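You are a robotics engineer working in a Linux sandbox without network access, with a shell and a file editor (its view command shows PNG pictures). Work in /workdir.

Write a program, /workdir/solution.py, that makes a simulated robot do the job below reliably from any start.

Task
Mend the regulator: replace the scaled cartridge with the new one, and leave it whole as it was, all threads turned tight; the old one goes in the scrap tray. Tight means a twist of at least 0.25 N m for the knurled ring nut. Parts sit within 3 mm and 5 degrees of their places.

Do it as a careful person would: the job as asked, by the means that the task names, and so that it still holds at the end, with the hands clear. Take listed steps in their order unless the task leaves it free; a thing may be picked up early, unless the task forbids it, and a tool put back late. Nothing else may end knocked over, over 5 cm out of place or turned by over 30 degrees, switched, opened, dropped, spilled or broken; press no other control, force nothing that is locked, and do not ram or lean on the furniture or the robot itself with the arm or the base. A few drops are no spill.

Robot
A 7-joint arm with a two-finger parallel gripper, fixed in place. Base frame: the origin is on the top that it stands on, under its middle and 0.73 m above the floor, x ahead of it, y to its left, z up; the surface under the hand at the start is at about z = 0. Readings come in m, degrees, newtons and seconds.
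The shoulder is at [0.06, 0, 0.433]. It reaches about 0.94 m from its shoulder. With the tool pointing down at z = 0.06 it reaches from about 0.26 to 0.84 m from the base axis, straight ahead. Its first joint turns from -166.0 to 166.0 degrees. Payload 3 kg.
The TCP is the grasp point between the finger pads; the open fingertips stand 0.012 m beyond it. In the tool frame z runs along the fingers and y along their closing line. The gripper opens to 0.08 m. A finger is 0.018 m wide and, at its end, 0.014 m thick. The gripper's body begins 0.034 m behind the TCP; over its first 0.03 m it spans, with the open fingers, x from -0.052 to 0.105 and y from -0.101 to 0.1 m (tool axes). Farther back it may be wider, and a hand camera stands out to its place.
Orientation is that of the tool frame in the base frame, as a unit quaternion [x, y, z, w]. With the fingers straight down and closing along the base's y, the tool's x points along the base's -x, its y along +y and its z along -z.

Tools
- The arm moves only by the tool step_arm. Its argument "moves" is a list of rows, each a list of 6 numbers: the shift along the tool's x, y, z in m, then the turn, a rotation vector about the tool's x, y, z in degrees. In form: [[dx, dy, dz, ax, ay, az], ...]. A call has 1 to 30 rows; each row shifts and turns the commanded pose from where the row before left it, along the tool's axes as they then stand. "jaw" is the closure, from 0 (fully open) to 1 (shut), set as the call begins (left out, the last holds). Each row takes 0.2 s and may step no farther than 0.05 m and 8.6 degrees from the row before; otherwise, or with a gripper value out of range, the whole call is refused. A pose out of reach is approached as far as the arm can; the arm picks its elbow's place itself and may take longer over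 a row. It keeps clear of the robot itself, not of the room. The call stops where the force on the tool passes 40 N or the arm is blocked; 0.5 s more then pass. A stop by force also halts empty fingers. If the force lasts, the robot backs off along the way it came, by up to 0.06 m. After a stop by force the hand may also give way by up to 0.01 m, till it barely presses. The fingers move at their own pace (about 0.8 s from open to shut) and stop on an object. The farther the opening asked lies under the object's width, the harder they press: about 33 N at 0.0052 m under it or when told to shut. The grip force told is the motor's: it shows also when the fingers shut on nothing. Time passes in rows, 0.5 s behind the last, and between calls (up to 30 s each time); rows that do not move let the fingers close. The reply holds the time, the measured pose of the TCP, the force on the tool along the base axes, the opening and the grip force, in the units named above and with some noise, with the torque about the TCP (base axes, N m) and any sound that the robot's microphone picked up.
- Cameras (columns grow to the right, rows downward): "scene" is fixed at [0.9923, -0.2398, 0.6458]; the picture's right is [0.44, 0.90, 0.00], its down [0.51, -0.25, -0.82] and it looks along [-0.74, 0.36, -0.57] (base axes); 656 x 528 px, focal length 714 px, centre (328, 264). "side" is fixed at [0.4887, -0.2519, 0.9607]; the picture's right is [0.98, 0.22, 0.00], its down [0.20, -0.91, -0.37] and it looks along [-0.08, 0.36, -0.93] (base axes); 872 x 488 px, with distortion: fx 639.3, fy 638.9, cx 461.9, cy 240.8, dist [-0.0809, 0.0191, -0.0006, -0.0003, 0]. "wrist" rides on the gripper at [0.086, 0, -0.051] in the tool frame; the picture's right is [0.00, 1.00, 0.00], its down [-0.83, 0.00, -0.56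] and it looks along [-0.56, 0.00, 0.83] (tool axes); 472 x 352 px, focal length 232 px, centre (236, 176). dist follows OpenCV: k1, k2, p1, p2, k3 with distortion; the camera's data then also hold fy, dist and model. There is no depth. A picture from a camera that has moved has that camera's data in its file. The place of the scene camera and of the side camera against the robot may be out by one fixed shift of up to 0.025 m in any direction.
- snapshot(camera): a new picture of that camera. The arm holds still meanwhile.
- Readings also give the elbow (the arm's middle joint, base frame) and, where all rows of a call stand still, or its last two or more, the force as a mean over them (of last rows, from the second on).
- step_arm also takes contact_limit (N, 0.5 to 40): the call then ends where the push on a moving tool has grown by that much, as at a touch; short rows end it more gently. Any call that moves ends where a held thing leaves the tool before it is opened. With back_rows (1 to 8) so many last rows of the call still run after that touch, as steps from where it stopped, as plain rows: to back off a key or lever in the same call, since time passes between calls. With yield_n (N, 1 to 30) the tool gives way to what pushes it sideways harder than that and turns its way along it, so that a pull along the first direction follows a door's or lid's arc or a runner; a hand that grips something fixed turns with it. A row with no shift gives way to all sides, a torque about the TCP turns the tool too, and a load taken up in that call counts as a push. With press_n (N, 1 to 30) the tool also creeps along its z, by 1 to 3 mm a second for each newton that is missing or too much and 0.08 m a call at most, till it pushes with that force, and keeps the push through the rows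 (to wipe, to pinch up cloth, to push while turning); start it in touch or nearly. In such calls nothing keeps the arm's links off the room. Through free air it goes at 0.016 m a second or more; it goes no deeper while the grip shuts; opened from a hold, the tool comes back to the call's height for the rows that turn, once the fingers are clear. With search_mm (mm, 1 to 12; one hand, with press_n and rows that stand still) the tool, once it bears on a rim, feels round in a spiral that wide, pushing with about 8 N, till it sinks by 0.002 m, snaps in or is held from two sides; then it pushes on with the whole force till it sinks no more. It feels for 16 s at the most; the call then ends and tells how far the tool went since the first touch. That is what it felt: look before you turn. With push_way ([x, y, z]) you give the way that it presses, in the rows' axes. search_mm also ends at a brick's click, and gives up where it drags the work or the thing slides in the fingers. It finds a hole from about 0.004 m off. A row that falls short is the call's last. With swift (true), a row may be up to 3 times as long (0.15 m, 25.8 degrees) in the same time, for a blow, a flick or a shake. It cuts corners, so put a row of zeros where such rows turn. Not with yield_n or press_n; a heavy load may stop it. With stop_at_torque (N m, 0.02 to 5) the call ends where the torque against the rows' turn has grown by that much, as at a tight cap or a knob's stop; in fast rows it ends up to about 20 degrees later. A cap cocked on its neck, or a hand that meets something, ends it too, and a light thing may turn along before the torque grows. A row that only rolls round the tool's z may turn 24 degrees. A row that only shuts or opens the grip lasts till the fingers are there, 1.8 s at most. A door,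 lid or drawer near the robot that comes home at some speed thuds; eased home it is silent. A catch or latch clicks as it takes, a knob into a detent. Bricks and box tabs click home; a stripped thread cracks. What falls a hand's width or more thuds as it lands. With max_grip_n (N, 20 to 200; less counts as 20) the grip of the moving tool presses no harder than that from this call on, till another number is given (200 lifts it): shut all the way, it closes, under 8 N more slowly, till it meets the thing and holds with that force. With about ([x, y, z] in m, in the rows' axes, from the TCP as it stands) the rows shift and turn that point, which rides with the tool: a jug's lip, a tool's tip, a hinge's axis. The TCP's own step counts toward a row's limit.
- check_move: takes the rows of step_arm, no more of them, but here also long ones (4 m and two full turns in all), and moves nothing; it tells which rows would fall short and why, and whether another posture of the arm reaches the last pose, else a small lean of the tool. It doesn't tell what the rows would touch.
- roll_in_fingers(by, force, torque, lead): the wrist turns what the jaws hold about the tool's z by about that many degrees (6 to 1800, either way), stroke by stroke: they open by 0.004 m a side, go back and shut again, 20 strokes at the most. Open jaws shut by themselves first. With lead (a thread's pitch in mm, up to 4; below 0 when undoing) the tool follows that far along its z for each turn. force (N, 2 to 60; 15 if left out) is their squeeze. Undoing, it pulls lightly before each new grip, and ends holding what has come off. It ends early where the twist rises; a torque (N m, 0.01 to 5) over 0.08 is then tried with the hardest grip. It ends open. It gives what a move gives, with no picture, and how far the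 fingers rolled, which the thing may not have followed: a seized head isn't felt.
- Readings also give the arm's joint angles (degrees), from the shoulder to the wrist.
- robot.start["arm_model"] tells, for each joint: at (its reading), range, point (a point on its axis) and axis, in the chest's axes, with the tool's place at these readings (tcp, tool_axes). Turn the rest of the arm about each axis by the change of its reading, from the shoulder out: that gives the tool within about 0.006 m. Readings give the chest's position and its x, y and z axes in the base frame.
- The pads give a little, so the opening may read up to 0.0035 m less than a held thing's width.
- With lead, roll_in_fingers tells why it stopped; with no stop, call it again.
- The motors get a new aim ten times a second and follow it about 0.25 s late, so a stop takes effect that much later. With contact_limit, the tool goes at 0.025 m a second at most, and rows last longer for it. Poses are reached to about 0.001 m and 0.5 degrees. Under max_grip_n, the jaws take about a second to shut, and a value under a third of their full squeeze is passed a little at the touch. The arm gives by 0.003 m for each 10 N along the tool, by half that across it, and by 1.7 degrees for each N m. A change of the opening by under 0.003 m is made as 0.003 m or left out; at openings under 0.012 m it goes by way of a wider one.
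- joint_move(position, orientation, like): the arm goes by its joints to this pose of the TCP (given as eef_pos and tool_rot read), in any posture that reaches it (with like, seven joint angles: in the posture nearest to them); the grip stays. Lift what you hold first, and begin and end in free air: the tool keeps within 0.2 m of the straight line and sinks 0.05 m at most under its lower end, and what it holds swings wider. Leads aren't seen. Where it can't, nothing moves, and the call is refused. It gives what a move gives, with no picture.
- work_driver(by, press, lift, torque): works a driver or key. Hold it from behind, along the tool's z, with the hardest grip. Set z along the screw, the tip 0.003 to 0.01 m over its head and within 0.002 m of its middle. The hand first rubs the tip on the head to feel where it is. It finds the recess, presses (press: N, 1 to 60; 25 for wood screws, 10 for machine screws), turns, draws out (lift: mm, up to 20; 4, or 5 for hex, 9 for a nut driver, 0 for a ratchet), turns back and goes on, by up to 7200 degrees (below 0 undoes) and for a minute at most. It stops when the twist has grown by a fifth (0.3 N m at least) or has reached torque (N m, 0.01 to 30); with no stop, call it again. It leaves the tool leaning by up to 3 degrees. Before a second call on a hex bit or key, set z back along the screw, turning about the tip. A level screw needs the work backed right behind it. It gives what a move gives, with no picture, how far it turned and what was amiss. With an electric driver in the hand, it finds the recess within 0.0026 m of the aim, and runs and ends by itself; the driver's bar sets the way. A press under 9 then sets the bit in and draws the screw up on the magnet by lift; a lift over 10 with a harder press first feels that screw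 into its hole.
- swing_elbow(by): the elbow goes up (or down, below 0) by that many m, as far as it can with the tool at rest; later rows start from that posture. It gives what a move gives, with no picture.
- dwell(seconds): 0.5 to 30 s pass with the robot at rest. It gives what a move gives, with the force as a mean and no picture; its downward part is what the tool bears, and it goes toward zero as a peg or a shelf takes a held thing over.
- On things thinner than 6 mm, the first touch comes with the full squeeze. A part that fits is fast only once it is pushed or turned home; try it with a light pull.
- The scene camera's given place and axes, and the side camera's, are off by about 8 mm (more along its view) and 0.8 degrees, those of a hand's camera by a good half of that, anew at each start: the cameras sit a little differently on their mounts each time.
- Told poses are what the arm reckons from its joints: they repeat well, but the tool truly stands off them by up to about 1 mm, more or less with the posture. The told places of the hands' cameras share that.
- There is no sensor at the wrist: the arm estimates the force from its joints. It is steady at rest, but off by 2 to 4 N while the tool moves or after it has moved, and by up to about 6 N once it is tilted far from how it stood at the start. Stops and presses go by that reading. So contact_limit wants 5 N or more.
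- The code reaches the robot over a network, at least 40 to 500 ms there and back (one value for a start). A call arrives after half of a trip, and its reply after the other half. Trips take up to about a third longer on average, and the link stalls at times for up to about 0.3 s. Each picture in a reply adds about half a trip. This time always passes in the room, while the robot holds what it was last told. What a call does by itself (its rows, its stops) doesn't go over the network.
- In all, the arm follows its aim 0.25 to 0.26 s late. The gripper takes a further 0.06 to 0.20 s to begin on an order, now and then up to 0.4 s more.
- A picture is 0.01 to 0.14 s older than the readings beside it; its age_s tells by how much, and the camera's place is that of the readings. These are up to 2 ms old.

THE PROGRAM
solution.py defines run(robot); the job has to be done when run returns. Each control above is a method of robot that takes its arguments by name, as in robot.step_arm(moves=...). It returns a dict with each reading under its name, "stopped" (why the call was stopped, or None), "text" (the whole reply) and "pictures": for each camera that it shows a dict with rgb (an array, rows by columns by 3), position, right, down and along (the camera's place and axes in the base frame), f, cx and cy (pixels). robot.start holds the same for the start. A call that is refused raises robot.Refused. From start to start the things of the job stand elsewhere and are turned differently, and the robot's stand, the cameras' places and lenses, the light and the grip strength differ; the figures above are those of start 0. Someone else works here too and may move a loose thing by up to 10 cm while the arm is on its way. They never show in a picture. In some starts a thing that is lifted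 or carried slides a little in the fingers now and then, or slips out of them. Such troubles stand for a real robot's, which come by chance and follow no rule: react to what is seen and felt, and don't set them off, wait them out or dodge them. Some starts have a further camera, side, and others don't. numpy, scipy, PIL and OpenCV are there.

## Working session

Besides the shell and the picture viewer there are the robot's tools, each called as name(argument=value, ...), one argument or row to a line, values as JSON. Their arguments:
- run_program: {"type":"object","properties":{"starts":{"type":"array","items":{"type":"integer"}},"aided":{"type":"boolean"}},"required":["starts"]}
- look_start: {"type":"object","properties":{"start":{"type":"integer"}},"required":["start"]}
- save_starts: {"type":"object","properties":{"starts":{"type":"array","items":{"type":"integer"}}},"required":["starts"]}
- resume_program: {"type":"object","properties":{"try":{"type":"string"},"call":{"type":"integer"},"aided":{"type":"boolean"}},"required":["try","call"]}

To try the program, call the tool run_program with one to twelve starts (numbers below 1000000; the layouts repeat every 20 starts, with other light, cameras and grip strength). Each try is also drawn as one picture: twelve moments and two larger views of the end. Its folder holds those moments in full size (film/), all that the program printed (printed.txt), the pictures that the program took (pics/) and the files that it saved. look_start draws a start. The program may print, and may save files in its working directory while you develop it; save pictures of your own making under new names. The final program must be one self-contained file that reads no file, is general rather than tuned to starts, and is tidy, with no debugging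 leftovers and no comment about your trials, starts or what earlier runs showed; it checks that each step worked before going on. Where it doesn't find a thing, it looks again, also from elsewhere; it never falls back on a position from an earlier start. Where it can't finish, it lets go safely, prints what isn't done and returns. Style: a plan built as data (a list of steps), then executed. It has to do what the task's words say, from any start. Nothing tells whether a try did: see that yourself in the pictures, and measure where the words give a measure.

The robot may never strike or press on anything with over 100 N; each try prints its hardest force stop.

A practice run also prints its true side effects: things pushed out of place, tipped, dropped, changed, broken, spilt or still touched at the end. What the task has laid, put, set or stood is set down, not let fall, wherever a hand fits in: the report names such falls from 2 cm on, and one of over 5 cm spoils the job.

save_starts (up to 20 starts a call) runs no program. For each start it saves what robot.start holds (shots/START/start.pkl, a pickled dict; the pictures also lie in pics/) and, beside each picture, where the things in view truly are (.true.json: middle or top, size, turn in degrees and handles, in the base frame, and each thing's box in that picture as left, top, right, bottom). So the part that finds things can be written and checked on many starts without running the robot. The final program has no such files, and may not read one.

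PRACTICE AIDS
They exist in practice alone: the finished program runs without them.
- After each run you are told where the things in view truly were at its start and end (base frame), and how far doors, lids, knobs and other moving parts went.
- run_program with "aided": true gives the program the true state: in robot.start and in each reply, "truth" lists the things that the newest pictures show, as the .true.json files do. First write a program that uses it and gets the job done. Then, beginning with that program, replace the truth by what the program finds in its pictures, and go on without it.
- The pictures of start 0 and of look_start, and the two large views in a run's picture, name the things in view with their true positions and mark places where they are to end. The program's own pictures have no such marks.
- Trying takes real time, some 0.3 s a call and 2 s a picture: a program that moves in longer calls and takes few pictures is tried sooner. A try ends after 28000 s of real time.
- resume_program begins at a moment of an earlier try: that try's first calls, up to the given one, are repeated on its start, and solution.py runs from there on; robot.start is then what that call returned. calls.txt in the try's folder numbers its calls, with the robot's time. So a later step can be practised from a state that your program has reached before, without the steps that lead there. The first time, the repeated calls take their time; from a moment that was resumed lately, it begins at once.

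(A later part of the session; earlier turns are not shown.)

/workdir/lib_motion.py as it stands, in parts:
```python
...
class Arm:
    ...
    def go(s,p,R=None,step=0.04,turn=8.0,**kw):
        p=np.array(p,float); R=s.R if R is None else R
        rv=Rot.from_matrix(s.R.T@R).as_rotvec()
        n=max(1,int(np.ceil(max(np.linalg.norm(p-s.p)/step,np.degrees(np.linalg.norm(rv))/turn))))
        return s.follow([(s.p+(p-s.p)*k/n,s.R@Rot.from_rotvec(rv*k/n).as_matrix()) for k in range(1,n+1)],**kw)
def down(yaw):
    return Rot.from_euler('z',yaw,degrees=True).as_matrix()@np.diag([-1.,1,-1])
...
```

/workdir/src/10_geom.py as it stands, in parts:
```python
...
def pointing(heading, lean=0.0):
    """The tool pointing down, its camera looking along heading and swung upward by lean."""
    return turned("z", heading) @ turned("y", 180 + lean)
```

run_program(
  starts=[0],
  aided=true,
)

```text
start 0: the program ran to its end; ended at 64 s after 42 calls; force stops 1, the hardest at 46 N; side effects: none; picture: runs/017_start0/film.png
truly, at the start (base frame, m): new cartridge middle [0.608, 0.185, 0.039], turned -19.0 degrees; regulator bonnet middle [0.5, 0.055, 0.124], turned 0.0 degrees; knurled ring nut middle [0.5, 0.055, 0.08], turned 0.0 degrees; scrap top [0.237, 0.132, 0.004], turned 16.0 degrees; regulator leaflet middle [0.255, 0.358, 0.133], turned 2.0 degrees
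truly, at the end (base frame, m): new cartridge middle [0.608, 0.185, 0.039], turned -19.0 degrees; regulator bonnet middle [0.5, 0.055, 0.124], turned 0.0 degrees; knurled ring nut middle [0.5, 0.055, 0.08], turned 0.0 degrees; scrap top [0.237, 0.132, 0.004], turned 16.0 degrees; burner jacket middle [0.193, -0.325, 0.047], turned 90.0 degrees; scrap tray middle [0.237, 0.132, 0.015], turned 16.0 degrees
 1, 31, 80] 3.1
[0.34, -0.07, 0.1] [-19, 21, 10, 169, 21, -10, 60] 4.8
[0.34, -0.07, 0.02] [-22, 42, 10, 160, 18, -23, 59] 5.8
[0.34, -0.07, 0.1] [-19, 21, 11, 169, 22, -10, 59] 7.0
[0.34, -0.07, 0.15] [-2, 6, -6, 173, 21, 2, 61] 8.0
[0.34, -0.07, 0.2] [101, 46, -92, 169, 78, 48, 26] 11.3
[0.38, -0.04, 0.2] [100, 47, -88, 163, 76, 49, 33] 12.3
[0.42, -0.01, 0.2] [97, 47, -84, 156, 74, 49, 39] 13.2
[0.5, 0.055, 0.2] [91, 51, -77, 142, 71, 53, 50] 14.4
 t 16.2 p [0.4844, 0.0254, 0.1709] F [0.9, 0.0, 0.6] M [-0.08, 0.02, -0.02] op 0.08 g 0.1 ['stopped: the force on the tool passed its limit at 46 N (the readings ']
[71.4, 31.5, -60.0, 143.2, 44.6, 37.3, 32.5]
[0.34, -0.07, 0.25] [128, 33, -129, 173, 43, 38, -29] 17.9
[0.34, -0.07, 0.2] [118, 16, -119, 173, 42, 21, -28] 18.9
[0.34, -0.07, 0.16] [87, 38, -76, 166, 84, 36, -55] 20.8
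[0.34, -0.07, 0.12] [75, 42, -62, 162, 95, 37, -62] 21.6
[0.34, -0.07, 0.08] [68, 49, -52, 157, 105, 38, -68] 22.4
[0.34, -0.07, 0.12] [75, 42, -62, 162, 95, 36, -62] 23.3
[0.34, -0.07, 0.16] [86, 35, -76, 166, 82, 34, -54] 24.3
[0.34, -0.07, 0.2] [102, 38, -94, 169, 71, 40, -46] 25.2
[0.34, -0.07, 0.16] [85, 33, -76, 166, 81, 32, -54] 26.0
[0.48, -0.17, 0.16] [52, 47, -65, 139, 71, 45, -55] 27.6
[0.48, -0.17, 0.015] [37, 63, -45, 127, 91, 39, -65] 28.9
[0.48, -0.17, 0.14] [49, 48, -61, 138, 74, 43, -57] 30.3
[0.34, -0.07, 0.14] [76, 32, -66, 164, 87, 29, -59] 31.9
[0.34, -0.07, 0.09] [65, 43, -52, 158, 102, 33, -68] 32.9
[0.34, -0.07, 0.14] [74, 31, -65, 164, 86, 28, -58] 33.8
[0.48, -0.17, 0.14] [49, 48, -61, 138, 73, 43, -56] 35.4
[0.34, -0.07, 0.25] [113, 48, -109, 170, 63, 52, -41] 37.2
[0.34, -0.07, 0.2] [102, 38, -94, 169, 72, 40, -46] 39.7
[0.34, -0.07, 0.16] [86, 34, -76, 166, 82, 33, -54] 41.9
[0.34, -0.07, 0.12] [73, 40, -61, 162, 95, 34, -63] 44.1
[0.34, -0.07, 0.08] [66, 47, -51, 157, 105, 36, -69] 46.2
[0.34, -0.07, 0.12] [73, 39, -61, 162, 95, 34, -63] 48.6
[0.34, -0.07, 0.16] [85, 32, -76, 166, 81, 31, -54] 51.0
[0.34, -0.07, 0.2] [102, 36, -95, 169, 70, 38, -46] 53.3
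[0.34, -0.07, 0.16] [85, 33, -75, 166, 81, 32, -54] 54.1
[0.48, -0.17, 0.16] [52, 47, -65, 139, 71, 45, -55] 55.7
[0.48, -0.17, 0.015] [36, 63, -45, 127, 91, 39, -65] 57.0
[0.48, -0.17, 0.14] [49, 48, -61, 138, 74, 43, -56] 58.4
[0.34, -0.07, 0.14] [75, 32, -65, 164, 87, 29, -59] 60.0
[0.34, -0.07, 0.09] [64, 42, -51, 158, 102, 32, -68] 60.9
[0.34, -0.07, 0.14] [74, 32, -65, 164, 86, 28, -59] 61.9
[0.48, -0.17, 0.14] [48, 48, -61, 138, 73, 43, -56] 63.5
```

```bash
cd /workdir
cat lib_motion.py > solution.py; cat >> solution.py <<'E'
def run(robot):
    a=Arm(robot)
    a.go([0.5,-0.1,0.3],down(-90))
    for yaw in (-90,90):
        a.go([0.5,-0.1,0.25],down(0)); a.go([0.5,-0.1,0.25],down(yaw))
        for dx,z in ((0,0.085),(0.05,0.085),(-0.085,0.085),(0,0.105)):
            if yaw==-90 and dx==0: continue
            a.go([0.5+dx,-0.06,z+0.02]); a.go([0.5+dx,-0.025,z]); r=a.go([0.5+dx,0.02,z],contact_limit=5)
            print(yaw,dx,z,'reach',round(0.055-0.019-r['eef_pos'][1],4),bool(r['stopped']))
            a.go([0.5+dx,-0.08,z])
    r=robot.swing_elbow(by=0.3); print(r['text'])
E
```

```text
(no output)
```

run_program(
  starts=[0],
  aided=true,
)

```text
start 0: the program ran to its end; ended at 49 s after 30 calls; force stops 0; side effects: none; picture: runs/018_start0/film.png
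truly, at the start (base frame, m): new cartridge middle [0.608, 0.185, 0.039], turned -19.0 degrees; regulator bonnet middle [0.5, 0.055, 0.124], turned 0.0 degrees; knurled ring nut middle [0.5, 0.055, 0.08], turned 0.0 degrees; scrap top [0.237, 0.132, 0.004], turned 16.0 degrees; regulator leaflet middle [0.255, 0.358, 0.133], turned 2.0 degrees
truly, at the end (base frame, m): new cartridge middle [0.608, 0.185, 0.039], turned -19.0 degrees; regulator bonnet middle [0.5, 0.055, 0.124], turned 0.0 degrees; knurled ring nut middle [0.5, 0.055, 0.08], turned 0.0 degrees; scrap top [0.237, 0.132, 0.004], turned 16.0 degrees; scrap tray middle [0.237, 0.132, 0.015], turned 16.0 degrees; burner jacket middle [0.193, -0.325, 0.047], turned 90.0 degrees
-90 0.05 0.085 reach 0.0183 True
-90 -0.085 0.085 reach 0.0167 False
90 0 0.085 reach 0.0511 True
90 0.05 0.085 reach 0.0179 True
90 -0.085 0.085 reach 0.0193 True
90 0 0.105 reach 0.0511 True
time_s: 49.0
eef_pos: [0.4995, -0.0794, 0.1048]
tool_rot: [0.707, -0.707, 0.001, -0.001]
force: [-0.1, 2.1, -1.6]
moment: [-0.38, 0.08, -0.01]
opening: 0.08
grasp_force: 0.0
joint angles: [-16.5, 26.9, 4.0, 143.9, -11.3, 9.3, -91.8]
elbow: [0.269, -0.0561, 0.6771]
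out of reach, approached as far as the arm can: row 1
chest position: [-0.0, -0.0, 0.4331]
chest axes: [[1.0, 0.0, 0.0], [0.0, 1.0, 0.0], [0.0, 0.0, 1.0]]
```

```bash
cd /workdir && ls && cat src/*.py && cat lib_motion.py && cat cell.py && cat mont.py
```

```text
ba.py
cell.py
lib_motion.py
mont.py
pics
runs
shots
solution.py
src
start0
v
UP = np.array([0.0, 0.0, 1.0])


def unit(v):
    v = np.asarray(v, float)
    return v / np.maximum(np.linalg.norm(v, axis=-1, keepdims=True), 1e-12)


def pose(position=(0, 0, 0), rotation=np.eye(3)):
    """One homogeneous transform, or a stack of them."""
    position = np.asarray(position, float)
    T = np.zeros(np.broadcast_shapes(position.shape[:-1], rotation.shape[:-2]) + (4, 4))
    T[..., :3, :3], T[..., :3, 3], T[..., 3, 3] = rotation, position, 1
    return T


def turned(axis, degrees):
    return pose(rotation=Rotation.from_euler(axis, degrees, degrees=True).as_matrix())


def moved(T, points):
    return np.asarray(points) @ np.swapaxes(T[..., :3, :3], -1, -2) + T[..., None, :3, 3]


def raised(T, height):
    return pose(height * UP) @ T


def pointing(heading, lean=0.0):
    """The tool pointing down, its camera looking along heading and swung upward by lean."""
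    return turned("z", heading) @ turned("y", 180 + lean)
class Kinematics:
    """The arm's chain, solved for many poses at once."""

    def __init__(self, start):
        model, chest = start["arm_model"], np.array(start["chest position"])
        self.home = np.radians(model["at"])
        self.low, self.high = np.radians(model["range"]).T
        self.points = np.array(model["point"]) + chest
        self.axes = np.array([unit(axis) for axis in model["axis"]])
        self.tool = pose(np.array(model["tcp"]) + chest, Rotation.from_matrix(
            np.array(model["tool_axes"]).T).as_matrix())
        self.shoulder = self.points[1]

    def forward(self, q):
        """Tool poses, and each joint's point and axis, for rows of joint angles."""
        T = np.tile(np.eye(4), (len(q), 1, 1))
        points, axes = [], []
        for j, (point, axis) in enumerate(zip(self.points, self.axes)):
            points.append(T[:, :3, :3] @ point + T[:, :3, 3])
            axes.append(T[:, :3, :3] @ axis)
            R = Rotation.from_rotvec(np.outer(q[:, j] - self.home[j], axis)).as_matrix()
            T = T @ pose(point - R @ point, R)
        return T @ self.tool, np.stack(points, 1), np.stack(axes, 1)

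    def solve(self, targets):
        """Elbow-up joint angles for tool poses, and the degrees left to the nearest limit."""
        wrist = targets[:, :3, 3] - 0.21 * targets[:, :3, 2] - self.shoulder
        bearing = np.arctan2(wrist[:, 1], wrist[:, 0])
        heading = np.arctan2(-targets[:, 0, 1], targets[:, 1, 1])
        middle = (self.low[6] + self.high[6]) / 2
        q = np.tile(np.radians([0.0, 25, 0, 125, 0, 40, 0]), (len(targets), 1))
        q[:, 0] = bearing
        q[:, 6] = (bearing - heading - middle + np.pi) % (2 * np.pi) - np.pi + middle
        free = [0, 1, 3, 4, 5, 6]
        for _ in range(25):
            T, points, axes = self.forward(q)
            turn = Rotation.from_matrix(targets[:, :3, :3] @ T[:, :3, :3].transpose(0, 2, 1))
            error = np.hstack([targets[:, :3, 3] - T[:, :3, 3], 0.3 * turn.as_rotvec()])
            J = np.concatenate([np.cross(axes, T[:, None, :3, 3] - points), 0.3 * axes], 2)[:, free]
            step = np.linalg.solve(J @ J.transpose(0, 2, 1) + 2e-4 * np.eye(6), J @ error[..., None])[..., 0]
            q[:, free] += step * np.minimum(1, 0.3 / (np.abs(step).max(1, keepdims=True) + 1e-9))
        margin = np.minimum(q - self.low, self.high - q).min(1)
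        # The wrist is singular where its sixth joint reads zero, the elbow where it is straight.
        margin = np.minimum(margin, np.minimum(q[:, 5], q[:, 3] - np.radians(35)))
        return q, np.where(np.abs(error).max(1) < 0.002, np.degrees(margin), -90.0)
import numpy as np, cv2, pickle
from scipy.spatial.transform import Rotation as Rot
class Arm:
    def __init__(s, robot):
        s.r=robot; s.last=robot.start
        s.p=np.array(robot.start['eef_pos'],float); s.R=Rot.from_quat(robot.start['tool_rot']).as_matrix()
    def sync(s):
        s.p=np.array(s.last['eef_pos'],float); s.R=Rot.from_quat(s.last['tool_rot']).as_matrix()
    def row(s,p,R):
        d=(s.R.T@(p-s.p)).round(4); rv=np.degrees(Rot.from_matrix(s.R.T@R).as_rotvec()).round(1)
        s.p=s.p+s.R@d; s.R=s.R@Rot.from_rotvec(np.radians(rv)).as_matrix()
        return [float(x) for x in (*d,*rv)]
    def follow(s,poses,**kw):
        for i in range(0,len(poses),30):
            p0=s.p
            s.last=s.r.step_arm(moves=[s.row(*q) for q in poses[i:i+30]],**kw)
            if 'out of reach' in s.last['text']: print('SHORT',s.last['joint angles']); s.sync(); break
            if s.last['stopped']:
                d=s.p-p0
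                if "row's line" in s.last['text'] and 'stop_at_torque' not in kw:
                    s.p=p0+d*((np.array(s.last['eef_pos'])-p0)@d)/(d@d)
                else: s.sync()
                break
        return s.last
    def go(s,p,R=None,step=0.04,turn=8.0,**kw):
        p=np.array(p,float); R=s.R if R is None else R
        rv=Rot.from_matrix(s.R.T@R).as_rotvec()
        n=max(1,int(np.ceil(max(np.linalg.norm(p-s.p)/step,np.degrees(np.linalg.norm(rv))/turn))))
        return s.follow([(s.p+(p-s.p)*k/n,s.R@Rot.from_rotvec(rv*k/n).as_matrix()) for k in range(1,n+1)],**kw)
def down(yaw):
    return Rot.from_euler('z',yaw,degrees=True).as_matrix()@np.diag([-1.,1,-1])
CAMP=np.array([0.086,0,-0.051]); CAMR=np.array([[0,1,0],[-0.826,0,-0.564],[-0.564,0,0.826]]).T
def tool_for_cam(pos,along,right):
    along=np.array(along,float);along/=np.linalg.norm(along); right=np.array(right,float); right-=along*(right@along); right/=np.linalg.norm(right)
    Rc=np.array([right,np.cross(along,right),along]).T
    R=Rot.from_matrix(Rc@CAMR.T).as_matrix()
    return np.array(pos)-R@CAMP,R
def side(az,al):
    az,al=np.radians([az,al])
    z=np.array([np.cos(az)*np.cos(al),np.sin(az)*np.cos(al),-np.sin(al)]); x=np.array([np.cos(az)*np.sin(al),np.sin(az)*np.sin(al),np.cos(al)])
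    return np.array([x,np.cross(z,x),z]).T
def brief(r,tag=''):
    extra=[l for l in r['text'].split('\n') if l.split(':')[0] not in ('time_s','eef_pos','tool_rot','force','moment','opening','grasp_force','joint angles','elbow','chest position','chest axes',"joints allow a turn about the tool's z of")]
    print(tag,'t',r['time_s'],'p',r['eef_pos'],'F',r['force'],'M',r['moment'],'op',r['opening'],'g',r['grasp_force'],[e[:70] for e in extra if 'mean' not in e and 'so far' not in e] or '')
def truth(robot,cams=('wrist',),skip=('leaflet','scrap')):
    out={}
    for cam in cams:
        for t in robot.snapshot(camera=cam).get('truth',[]): out[t['name']]=t
    for n,t in out.items():
        if not any(k in n for k in skip): print('    ',n,t.get('centre'),t['size'],'yaw',t['yaw'],'tilt',t.get('tilt'),t.get('foot_top_z'))
    return out
Z6=[0.,0,0,0,0,0]
def orbit(a,c,deg,rise=0,turn=6.0,**kw):
    n=max(1,int(np.ceil(abs(deg)/turn))); poses=[]
    for i in range(1,n+1):
        Q=Rot.from_euler('z',deg*i/n,degrees=True).as_matrix()
        poses.append((c+Q@(a.p-c)+[0,0,rise*i/n],Q@a.R))
    return a.follow(poses,**kw)
def tr(robot,*names,cams=('wrist',)):
    out={}
    for cam in cams:
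        for t in robot.snapshot(camera=cam)['truth']: out[t['name']]=t
    for n,t in out.items():
        if any(k in n for k in names): print('     ',n,t['centre'],t['yaw'],t['tilt'],t['foot_top_z'])
def jaw(w): return 1-w/0.08
import pickle,json,glob,numpy as np,cv2
def things(s):
    th={}
    for f in glob.glob(f'shots/{s}/pics/*.true.json'):
        for t in json.load(open(f))['things']: th[t['name']]=t
    return th
def proj(p,X):
    d=X-p['position']; x=d@p['right'];y=d@p['down'];z=d@p['along']; z=np.where(z>0.01,z,np.nan); x=x/z;y=y/z
    if 'dist' in p:
        k1,k2,p1,p2,k3=p['dist']; r2=x*x+y*y; g=1+k1*r2+k2*r2**2+k3*r2**3
        x,y=x*g+2*p1*x*y+p2*(r2+2*x*x),y*g+p1*(r2+2*y*y)+2*p2*x*y
    return np.stack([p['cx']+p['f']*x,p['cy']+p.get('fy',p['f'])*y],-1)
def rot(a): a=np.radians(a); return np.array([[np.cos(a),-np.sin(a),0],[np.sin(a),np.cos(a),0],[0,0,1]])
if __name__=='__main__':
    gx,gy=np.meshgrid(np.arange(-0.9,0.8,0.002),np.arange(0.7,-0.7,-0.002)); G=np.stack([gx,gy,0*gx],-1)
    st=[]
    for s in range(20):
        th=things(s); b=th['regulator bonnet']; c=np.array(b['centre'])*[1,1,0]; R=rot(b['yaw'])
        loc=lambda x:(R.T@(np.array(x)-c))[:2].round(3)
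        l=th.get('regulator leaflet')
        print(s,'robot',loc([0,0,0]),-b['yaw'],'cart',loc(th['new cartridge']['centre']),'tray',loc(th['scrap']['top']),th['scrap']['yaw']-b['yaw'],'leaf',(loc(l['centre']),l['yaw']-b['yaw']) if l else '')
        d=pickle.load(open(f'shots/{s}/start.pkl','rb'))
        for cam in d['pictures']:
            p=d['pictures'][cam]; uv=np.nan_to_num(proj(p,G@R.T+c),nan=-9).astype(np.float32)
            im=cv2.remap(p['rgb'],uv[...,0],uv[...,1],cv2.INTER_LINEAR); st.append(im)
    st=np.array(st); ok=st.max(-1)>0
    out=np.zeros(st.shape[1:],np.uint8)
    for r in range(0,out.shape[0],50):
        a=np.where(ok[:,r:r+50,:,None],st[:,r:r+50].astype(np.float32),np.nan)
        out[r:r+50]=np.nan_to_num(np.nanmedian(a,0))
    out=out[...,::-1].copy()
    for x in np.arange(-0.8,0.8,0.2): cv2.putText(out,'%.1f'%x,(int((x+.9)/.002),690),0,0.4,(0,255,255)); cv2.line(out,(int((x+.9)/.002),670),(int((x+.9)/.002),700),(0,255,255))
    for y in np.arange(-0.6,0.7,0.2): cv2.putText(out,'%.1f'%y,(0,int((.7-y)/.002)),0,0.4,(0,255,255)); cv2.line(out,(0,int((.7-y)/.002)),(30,int((.7-y)/.002)),(0,255,255))
    gx,gy=np.meshgrid(np.arange(-0.35,0.35,0.002),np.arange(0.35,-0.35,-0.002)); G=np.stack([gx,gy,0*gx+0.1],-1)
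    pl=[]
    for s in (0,6):
        p=pickle.load(open(f'shots/{s}/start.pkl','rb'))['pictures']['scene']; uv=np.nan_to_num(proj(p,G),nan=-9).astype(np.float32)
        im=cv2.remap(p['rgb'],uv[...,0],uv[...,1],cv2.INTER_LINEAR)[...,::-1].copy()
        for k in range(25,350,50): im[k,::4]=255; im[::4,k]=255
        pl.append(im[:350,:350])
    cv2.imwrite('v/a.jpg',np.hstack([out[:700],np.vstack(pl)]))
def load(f):
    p=json.load(open(f[:-4]+'.json')); p={k:(np.array(v) if isinstance(v,list) else v) for k,v in p.items()}
    p['rgb']=cv2.imread(f)[...,::-1].copy(); return p
def ray(p,uv):
    x=np.array([(uv[0]-p['cx'])/p['f'],(uv[1]-p['cy'])/p.get('fy',p['f'])])
    if 'dist' in p: x=cv2.undistortPoints(x.reshape(1,1,2),np.eye(3),np.array(p['dist']))[0,0]
    d=p['right']*x[0]+p['down']*x[1]+p['along']; return d/np.linalg.norm(d)
def tri(obs):
    A=np.zeros((3,3));b=np.zeros(3)
    for p,uv in obs:
        d=ray(p,uv);M=np.eye(3)-np.outer(d,d);A+=M;b+=M@p['position']
    return np.linalg.solve(A,b)
import cv2,sys,numpy as np
# usage: mont.py out cols scale crop(x0,y0,x1,y1|-) files...
out,cols,sc,crop=sys.argv[1],int(sys.argv[2]),float(sys.argv[3]),sys.argv[4]
ims=[]
for f in sys.argv[5:]:
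    im=cv2.imread(f)
    if crop!='-':
        x0,y0,x1,y1=map(int,crop.split(',')); im=im[y0:y1,x0:x1]
    im=cv2.resize(im,None,fx=sc,fy=sc,interpolation=cv2.INTER_CUBIC if sc>=1 else cv2.INTER_AREA)
    cv2.putText(im,f.split('/')[-1][:-4],(3,14),0,0.45,(0,255,255),1); ims.append(im)
H=max(i.shape[0] for i in ims);W=max(i.shape[1] for i in ims)
ims=[cv2.copyMakeBorder(i,0,H-i.shape[0],0,W-i.shape[1],0) for i in ims]
while len(ims)%cols: ims.append(np.zeros_like(ims[0]))
cv2.imwrite(out,np.vstack([np.hstack(ims[i:i+cols]) for i in range(0,len(ims),cols)]),[1,92])
```

View /workdir/start0/pics/000_scene.png

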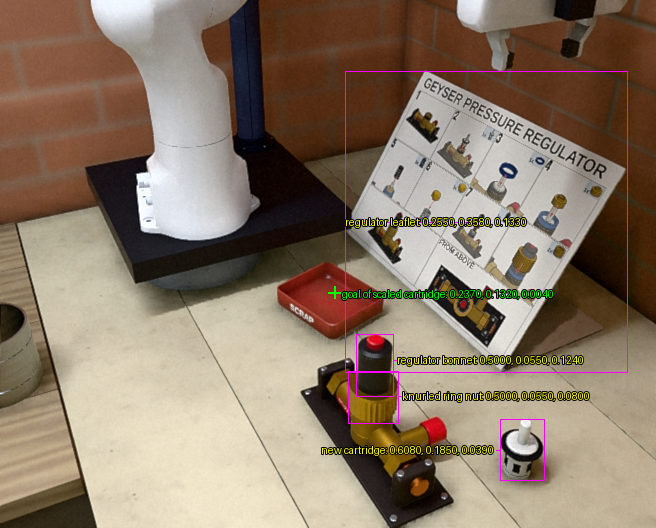

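```bash
cd /workdir && ls runs && ls runs/010*/pics | head -80 && ls runs/016*/pics | head -50 && cat runs/010*/pics/*005*wrist.json; ls shots/0 shots/0/pics; cat shots/0/pics/*wrist*.true.json
```

```text
002_start0
003_start0
004_start0
005_start0
006_start0
007_start0
008_start0
009_start0
010_start0
011_start0
012_start0
013_start0
014_start0
015_start0
016_start0
017_start0
018_start0
000_scene.json
000_scene.png
000_side.json
000_side.png
000_wrist.json
000_wrist.png
010_wrist.json
010_wrist.png
033_wrist.json
033_wrist.png
056_wrist.json
056_wrist.png
078_wrist.json
078_wrist.png
095_wrist.json
095_wrist.png
100_wrist.json
100_wrist.png
102_wrist.json
102_wrist.png
111_wrist.json
111_wrist.png
117_wrist.json
117_wrist.png
119_wrist.json
119_wrist.png
128_wrist.json
128_wrist.png
134_wrist.json
134_wrist.png
136_wrist.json
136_wrist.png
144_wrist.json
144_wrist.png
150_wrist.json
150_wrist.png
152_wrist.json
152_wrist.png
161_wrist.json
161_wrist.png
166_wrist.json
166_wrist.png
168_wrist.json
168_wrist.png
177_wrist.json
177_wrist.png
183_wrist.json
183_wrist.png
185_wrist.json
185_wrist.png
189_wrist.json
189_wrist.png
191_wrist.json
191_wrist.png
194_wrist.json
194_wrist.png
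196_wrist.json
196_wrist.png
199_wrist.json
199_wrist.png
000_scene.json
000_scene.png
000_side.json
000_side.png
000_wrist.json
000_wrist.png
004_wrist.json
004_wrist.png
008_wrist.json
008_wrist.png
011_wrist.json
011_wrist.png
015_wrist.json
015_wrist.png
018_wrist.json
018_wrist.png
022_wrist.json
022_wrist.png
025_wrist.json
025_wrist.png
029_wrist.json
029_wrist.png
032_wrist.json
032_wrist.png
036_wrist.json
036_wrist.png
039_wrist.json
039_wrist.png
043_wrist.json
043_wrist.png
046_wrist.json
046_wrist.png
050_wrist.json
050_wrist.png
054_wrist.json
054_wrist.png
058_wrist.json
058_wrist.png
061_wrist.json
061_wrist.png
065_wrist.json
065_wrist.png
068_wrist.json
068_wrist.png
shots/0:
pics
start.pkl

shots/0/pics:
000_scene.json
000_scene.png
000_scene.true.json
000_side.json
000_side.png
000_side.true.json
000_wrist.json
000_wrist.png
000_wrist.true.json
{"time_s": 0.0, "things": [{"name": "new cartridge", "centre": [0.608, 0.185, 0.039], "size": [0.047, 0.047, 0.077], "yaw": -19.0, "tilt": 0, "foot_top_z": [0.0, 0.077], "box": [177, 159, 199, 185]}, {"name": "regulator bonnet", "centre": [0.5, 0.055, 0.124], "size": [0.047, 0.047, 0.074], "yaw": 0.0, "tilt": 0, "foot_top_z": [0.087, 0.161], "box": [72, 129, 112, 164]}, {"name": "knurled ring nut", "centre": [0.5, 0.055, 0.08], "size": [0.056, 0.056, 0.033], "yaw": 0.0, "tilt": 0, "foot_top_z": [0.064, 0.097], "box": [84, 118, 125, 153]}, {"name": "scrap", "top": [0.237, 0.132, 0.004], "size": [0.124, 0.104], "yaw": 16.0}, {"name": "regulator leaflet", "centre": [0.255, 0.358, 0.133], "size": [0.42, 0.193, 0.265], "yaw": 2.0, "tilt": 0, "foot_top_z": [0.0, 0.265], "box": [218, 0, 413, 172]}]}cat: 'runs/010*/pics/*005*wrist.json': No such file or directory
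```

```bash
cd /workdir && python3 mont.py v/a.jpg 5 0.6 - shots/{0..19}/pics/*scene.png && python3 mont.py v/b.jpg 5 0.8 - shots/{0..19}/pics/*wrist.png
```

```text
(no output)
```

View /workdir/v/a.jpg

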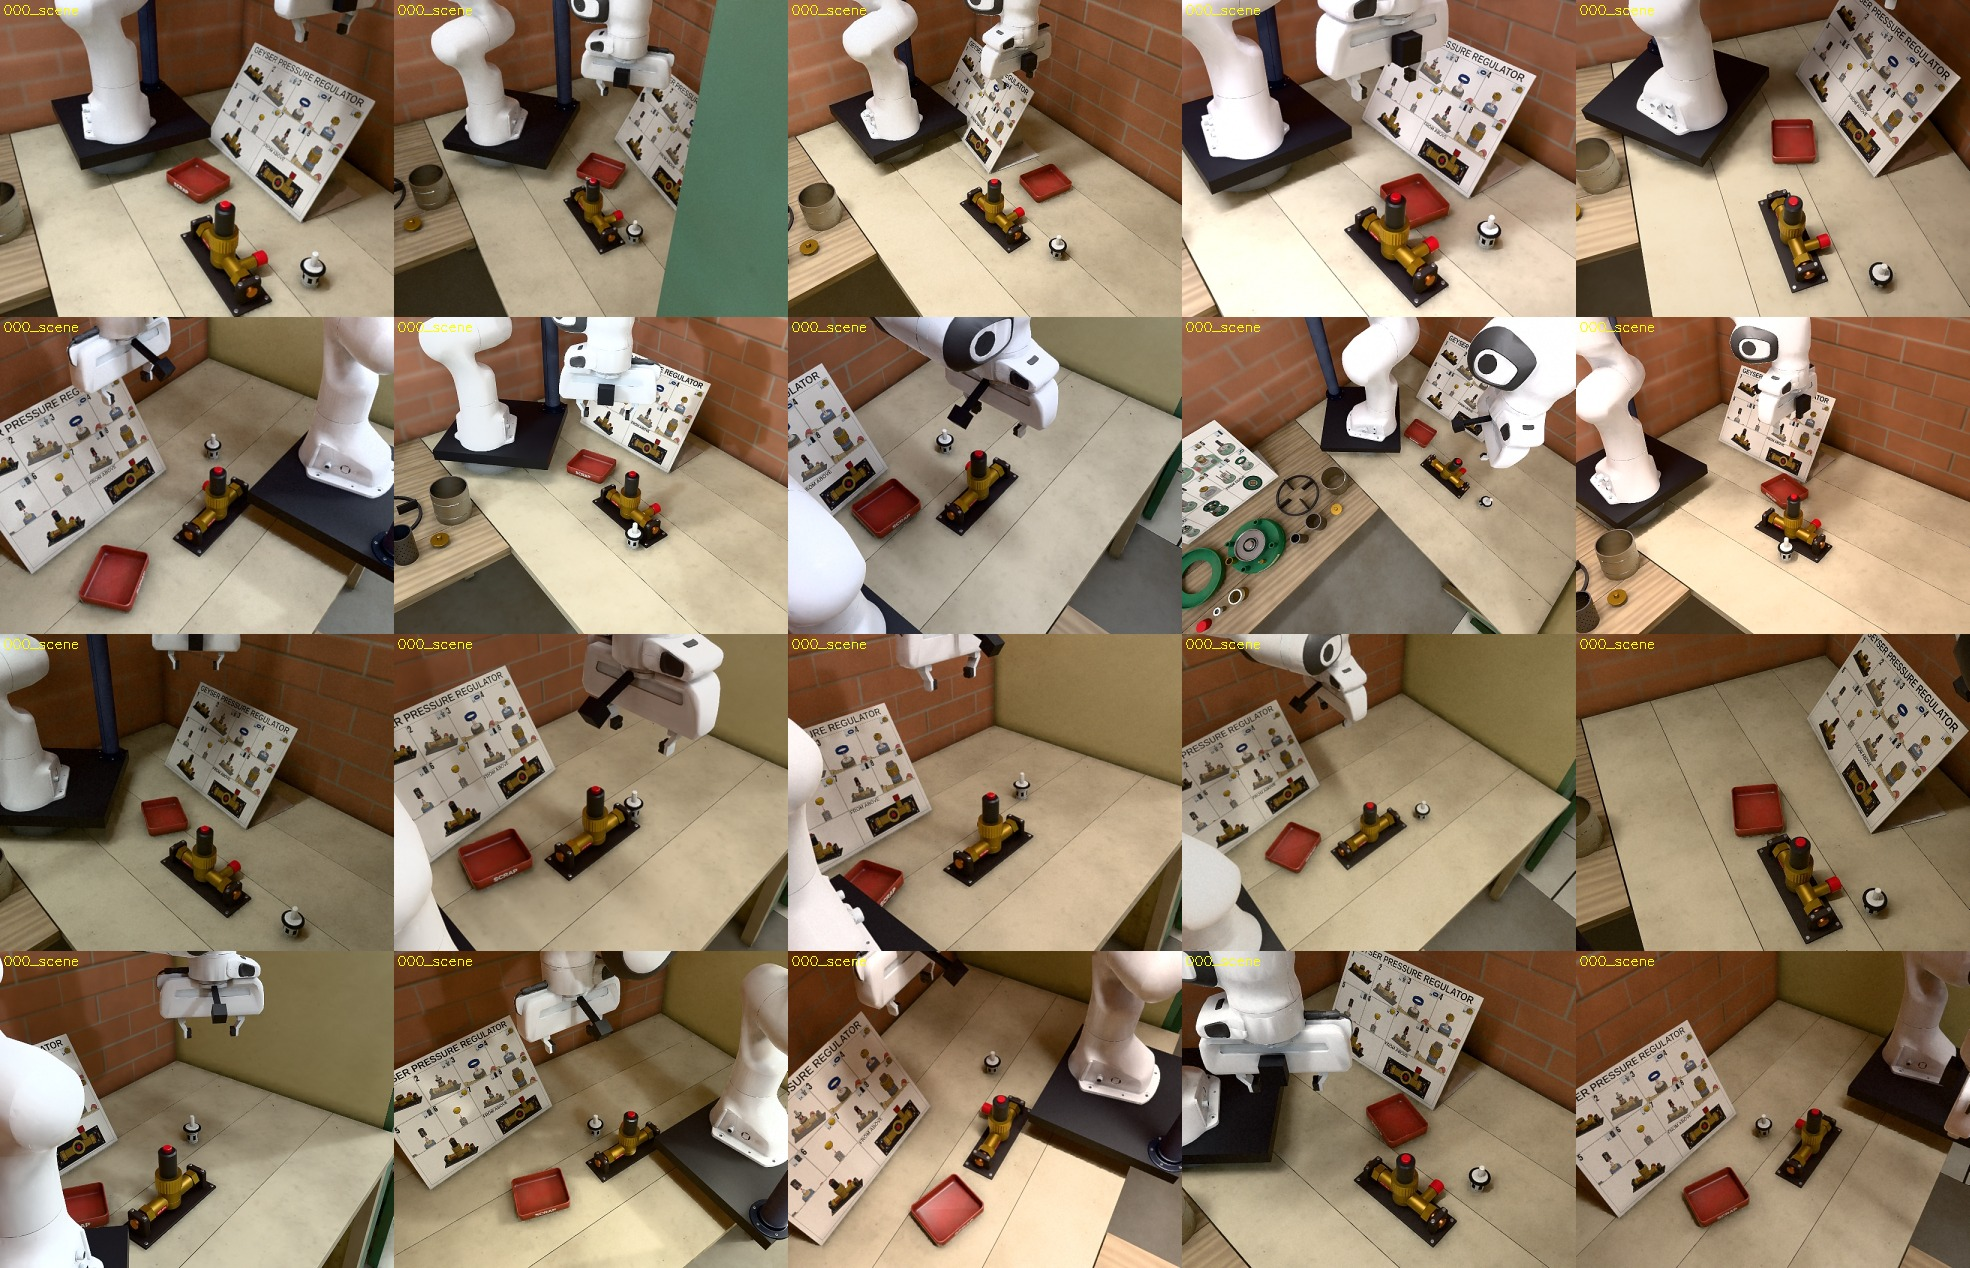

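View /workdir/v/b.jpg

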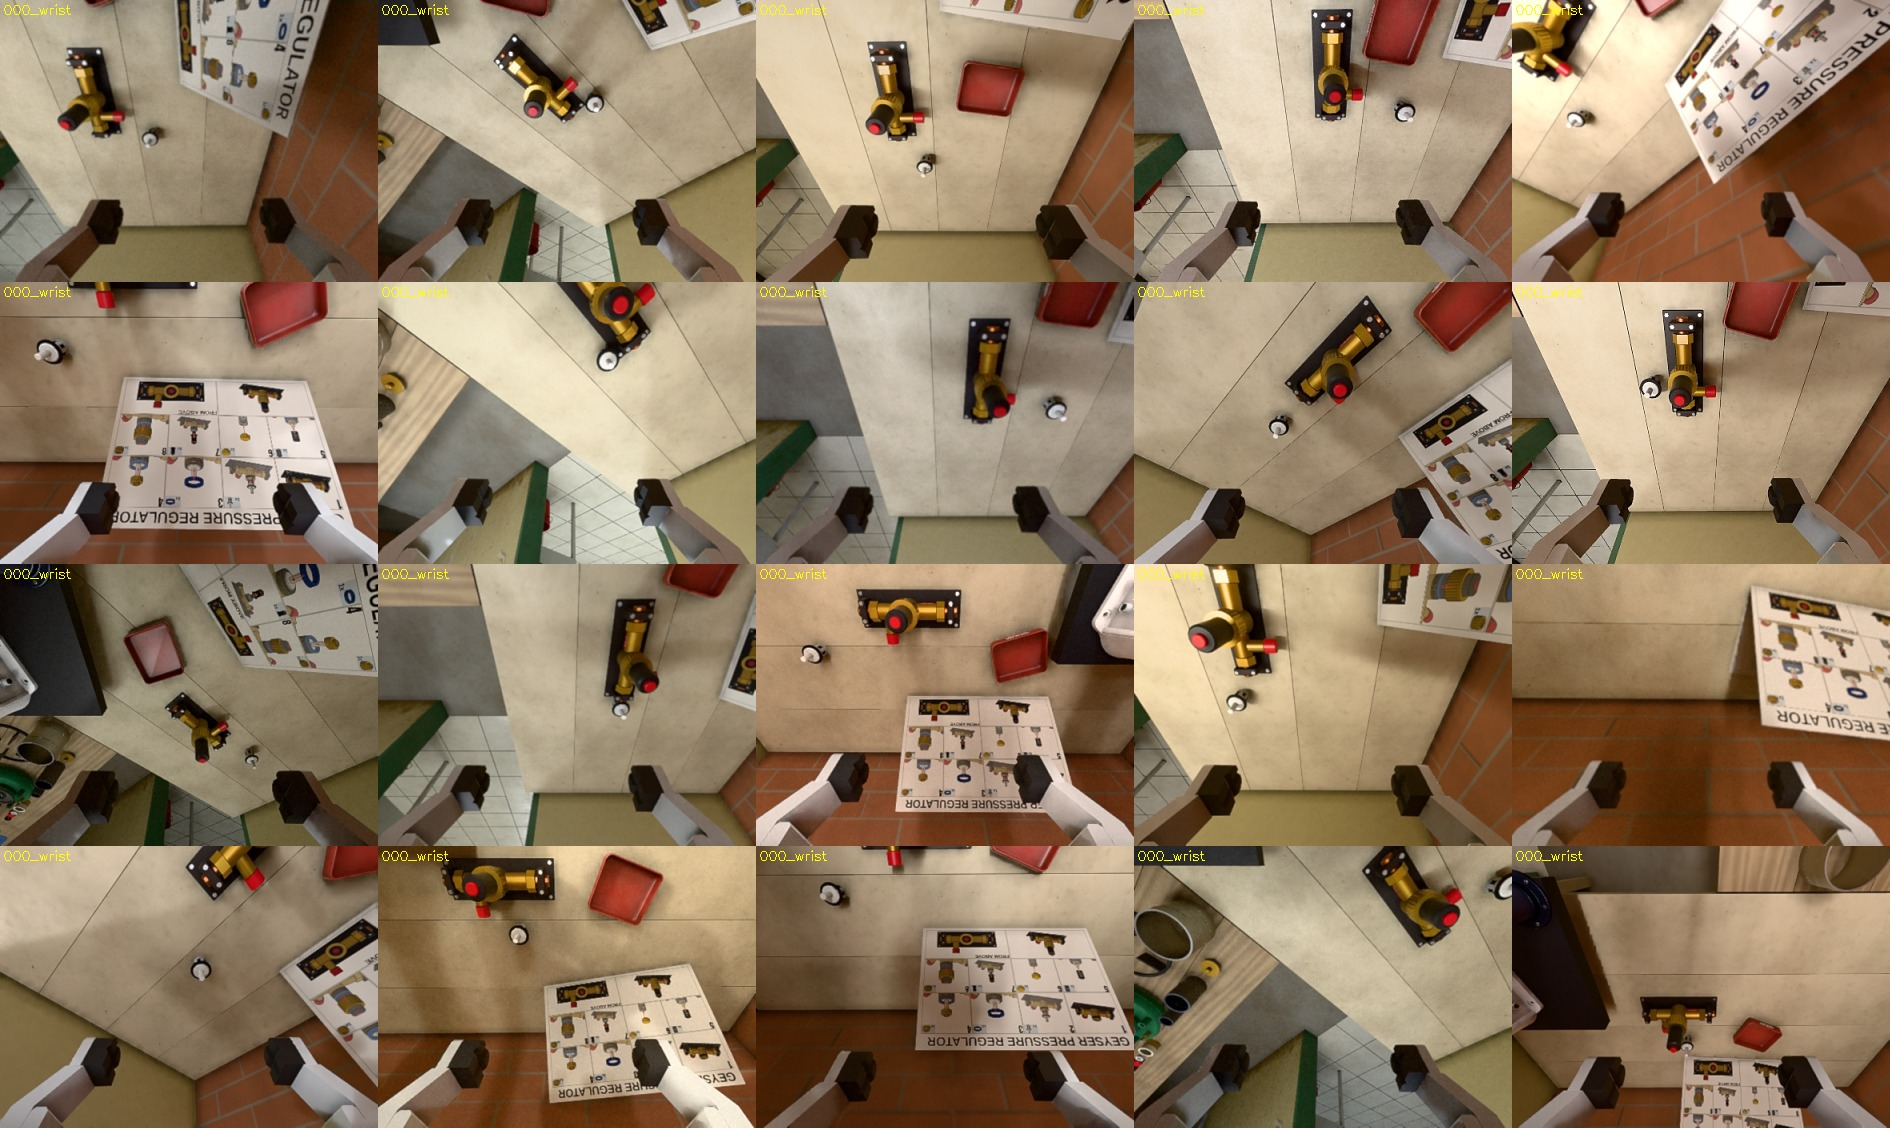

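```bash
cd /workdir && cat runs/010*/pics/010_wrist.json; echo; python3 mont.py v/c.jpg 4 1.0 - runs/010*/pics/{095,100,102,111,117,119,128,134,136,144,150,152,161,166,168,177}_wrist.png
```

```text
{"position": [0.5041, 0.0528, 0.1916], "right": [0.4993, 0.8664, -0.0053], "down": [0.7788, -0.4514, -0.4357], "along": [-0.3799, 0.2134, -0.9001], "f": 231.6, "cx": 236.0, "cy": 176.0, "age_s": 0.069}
```

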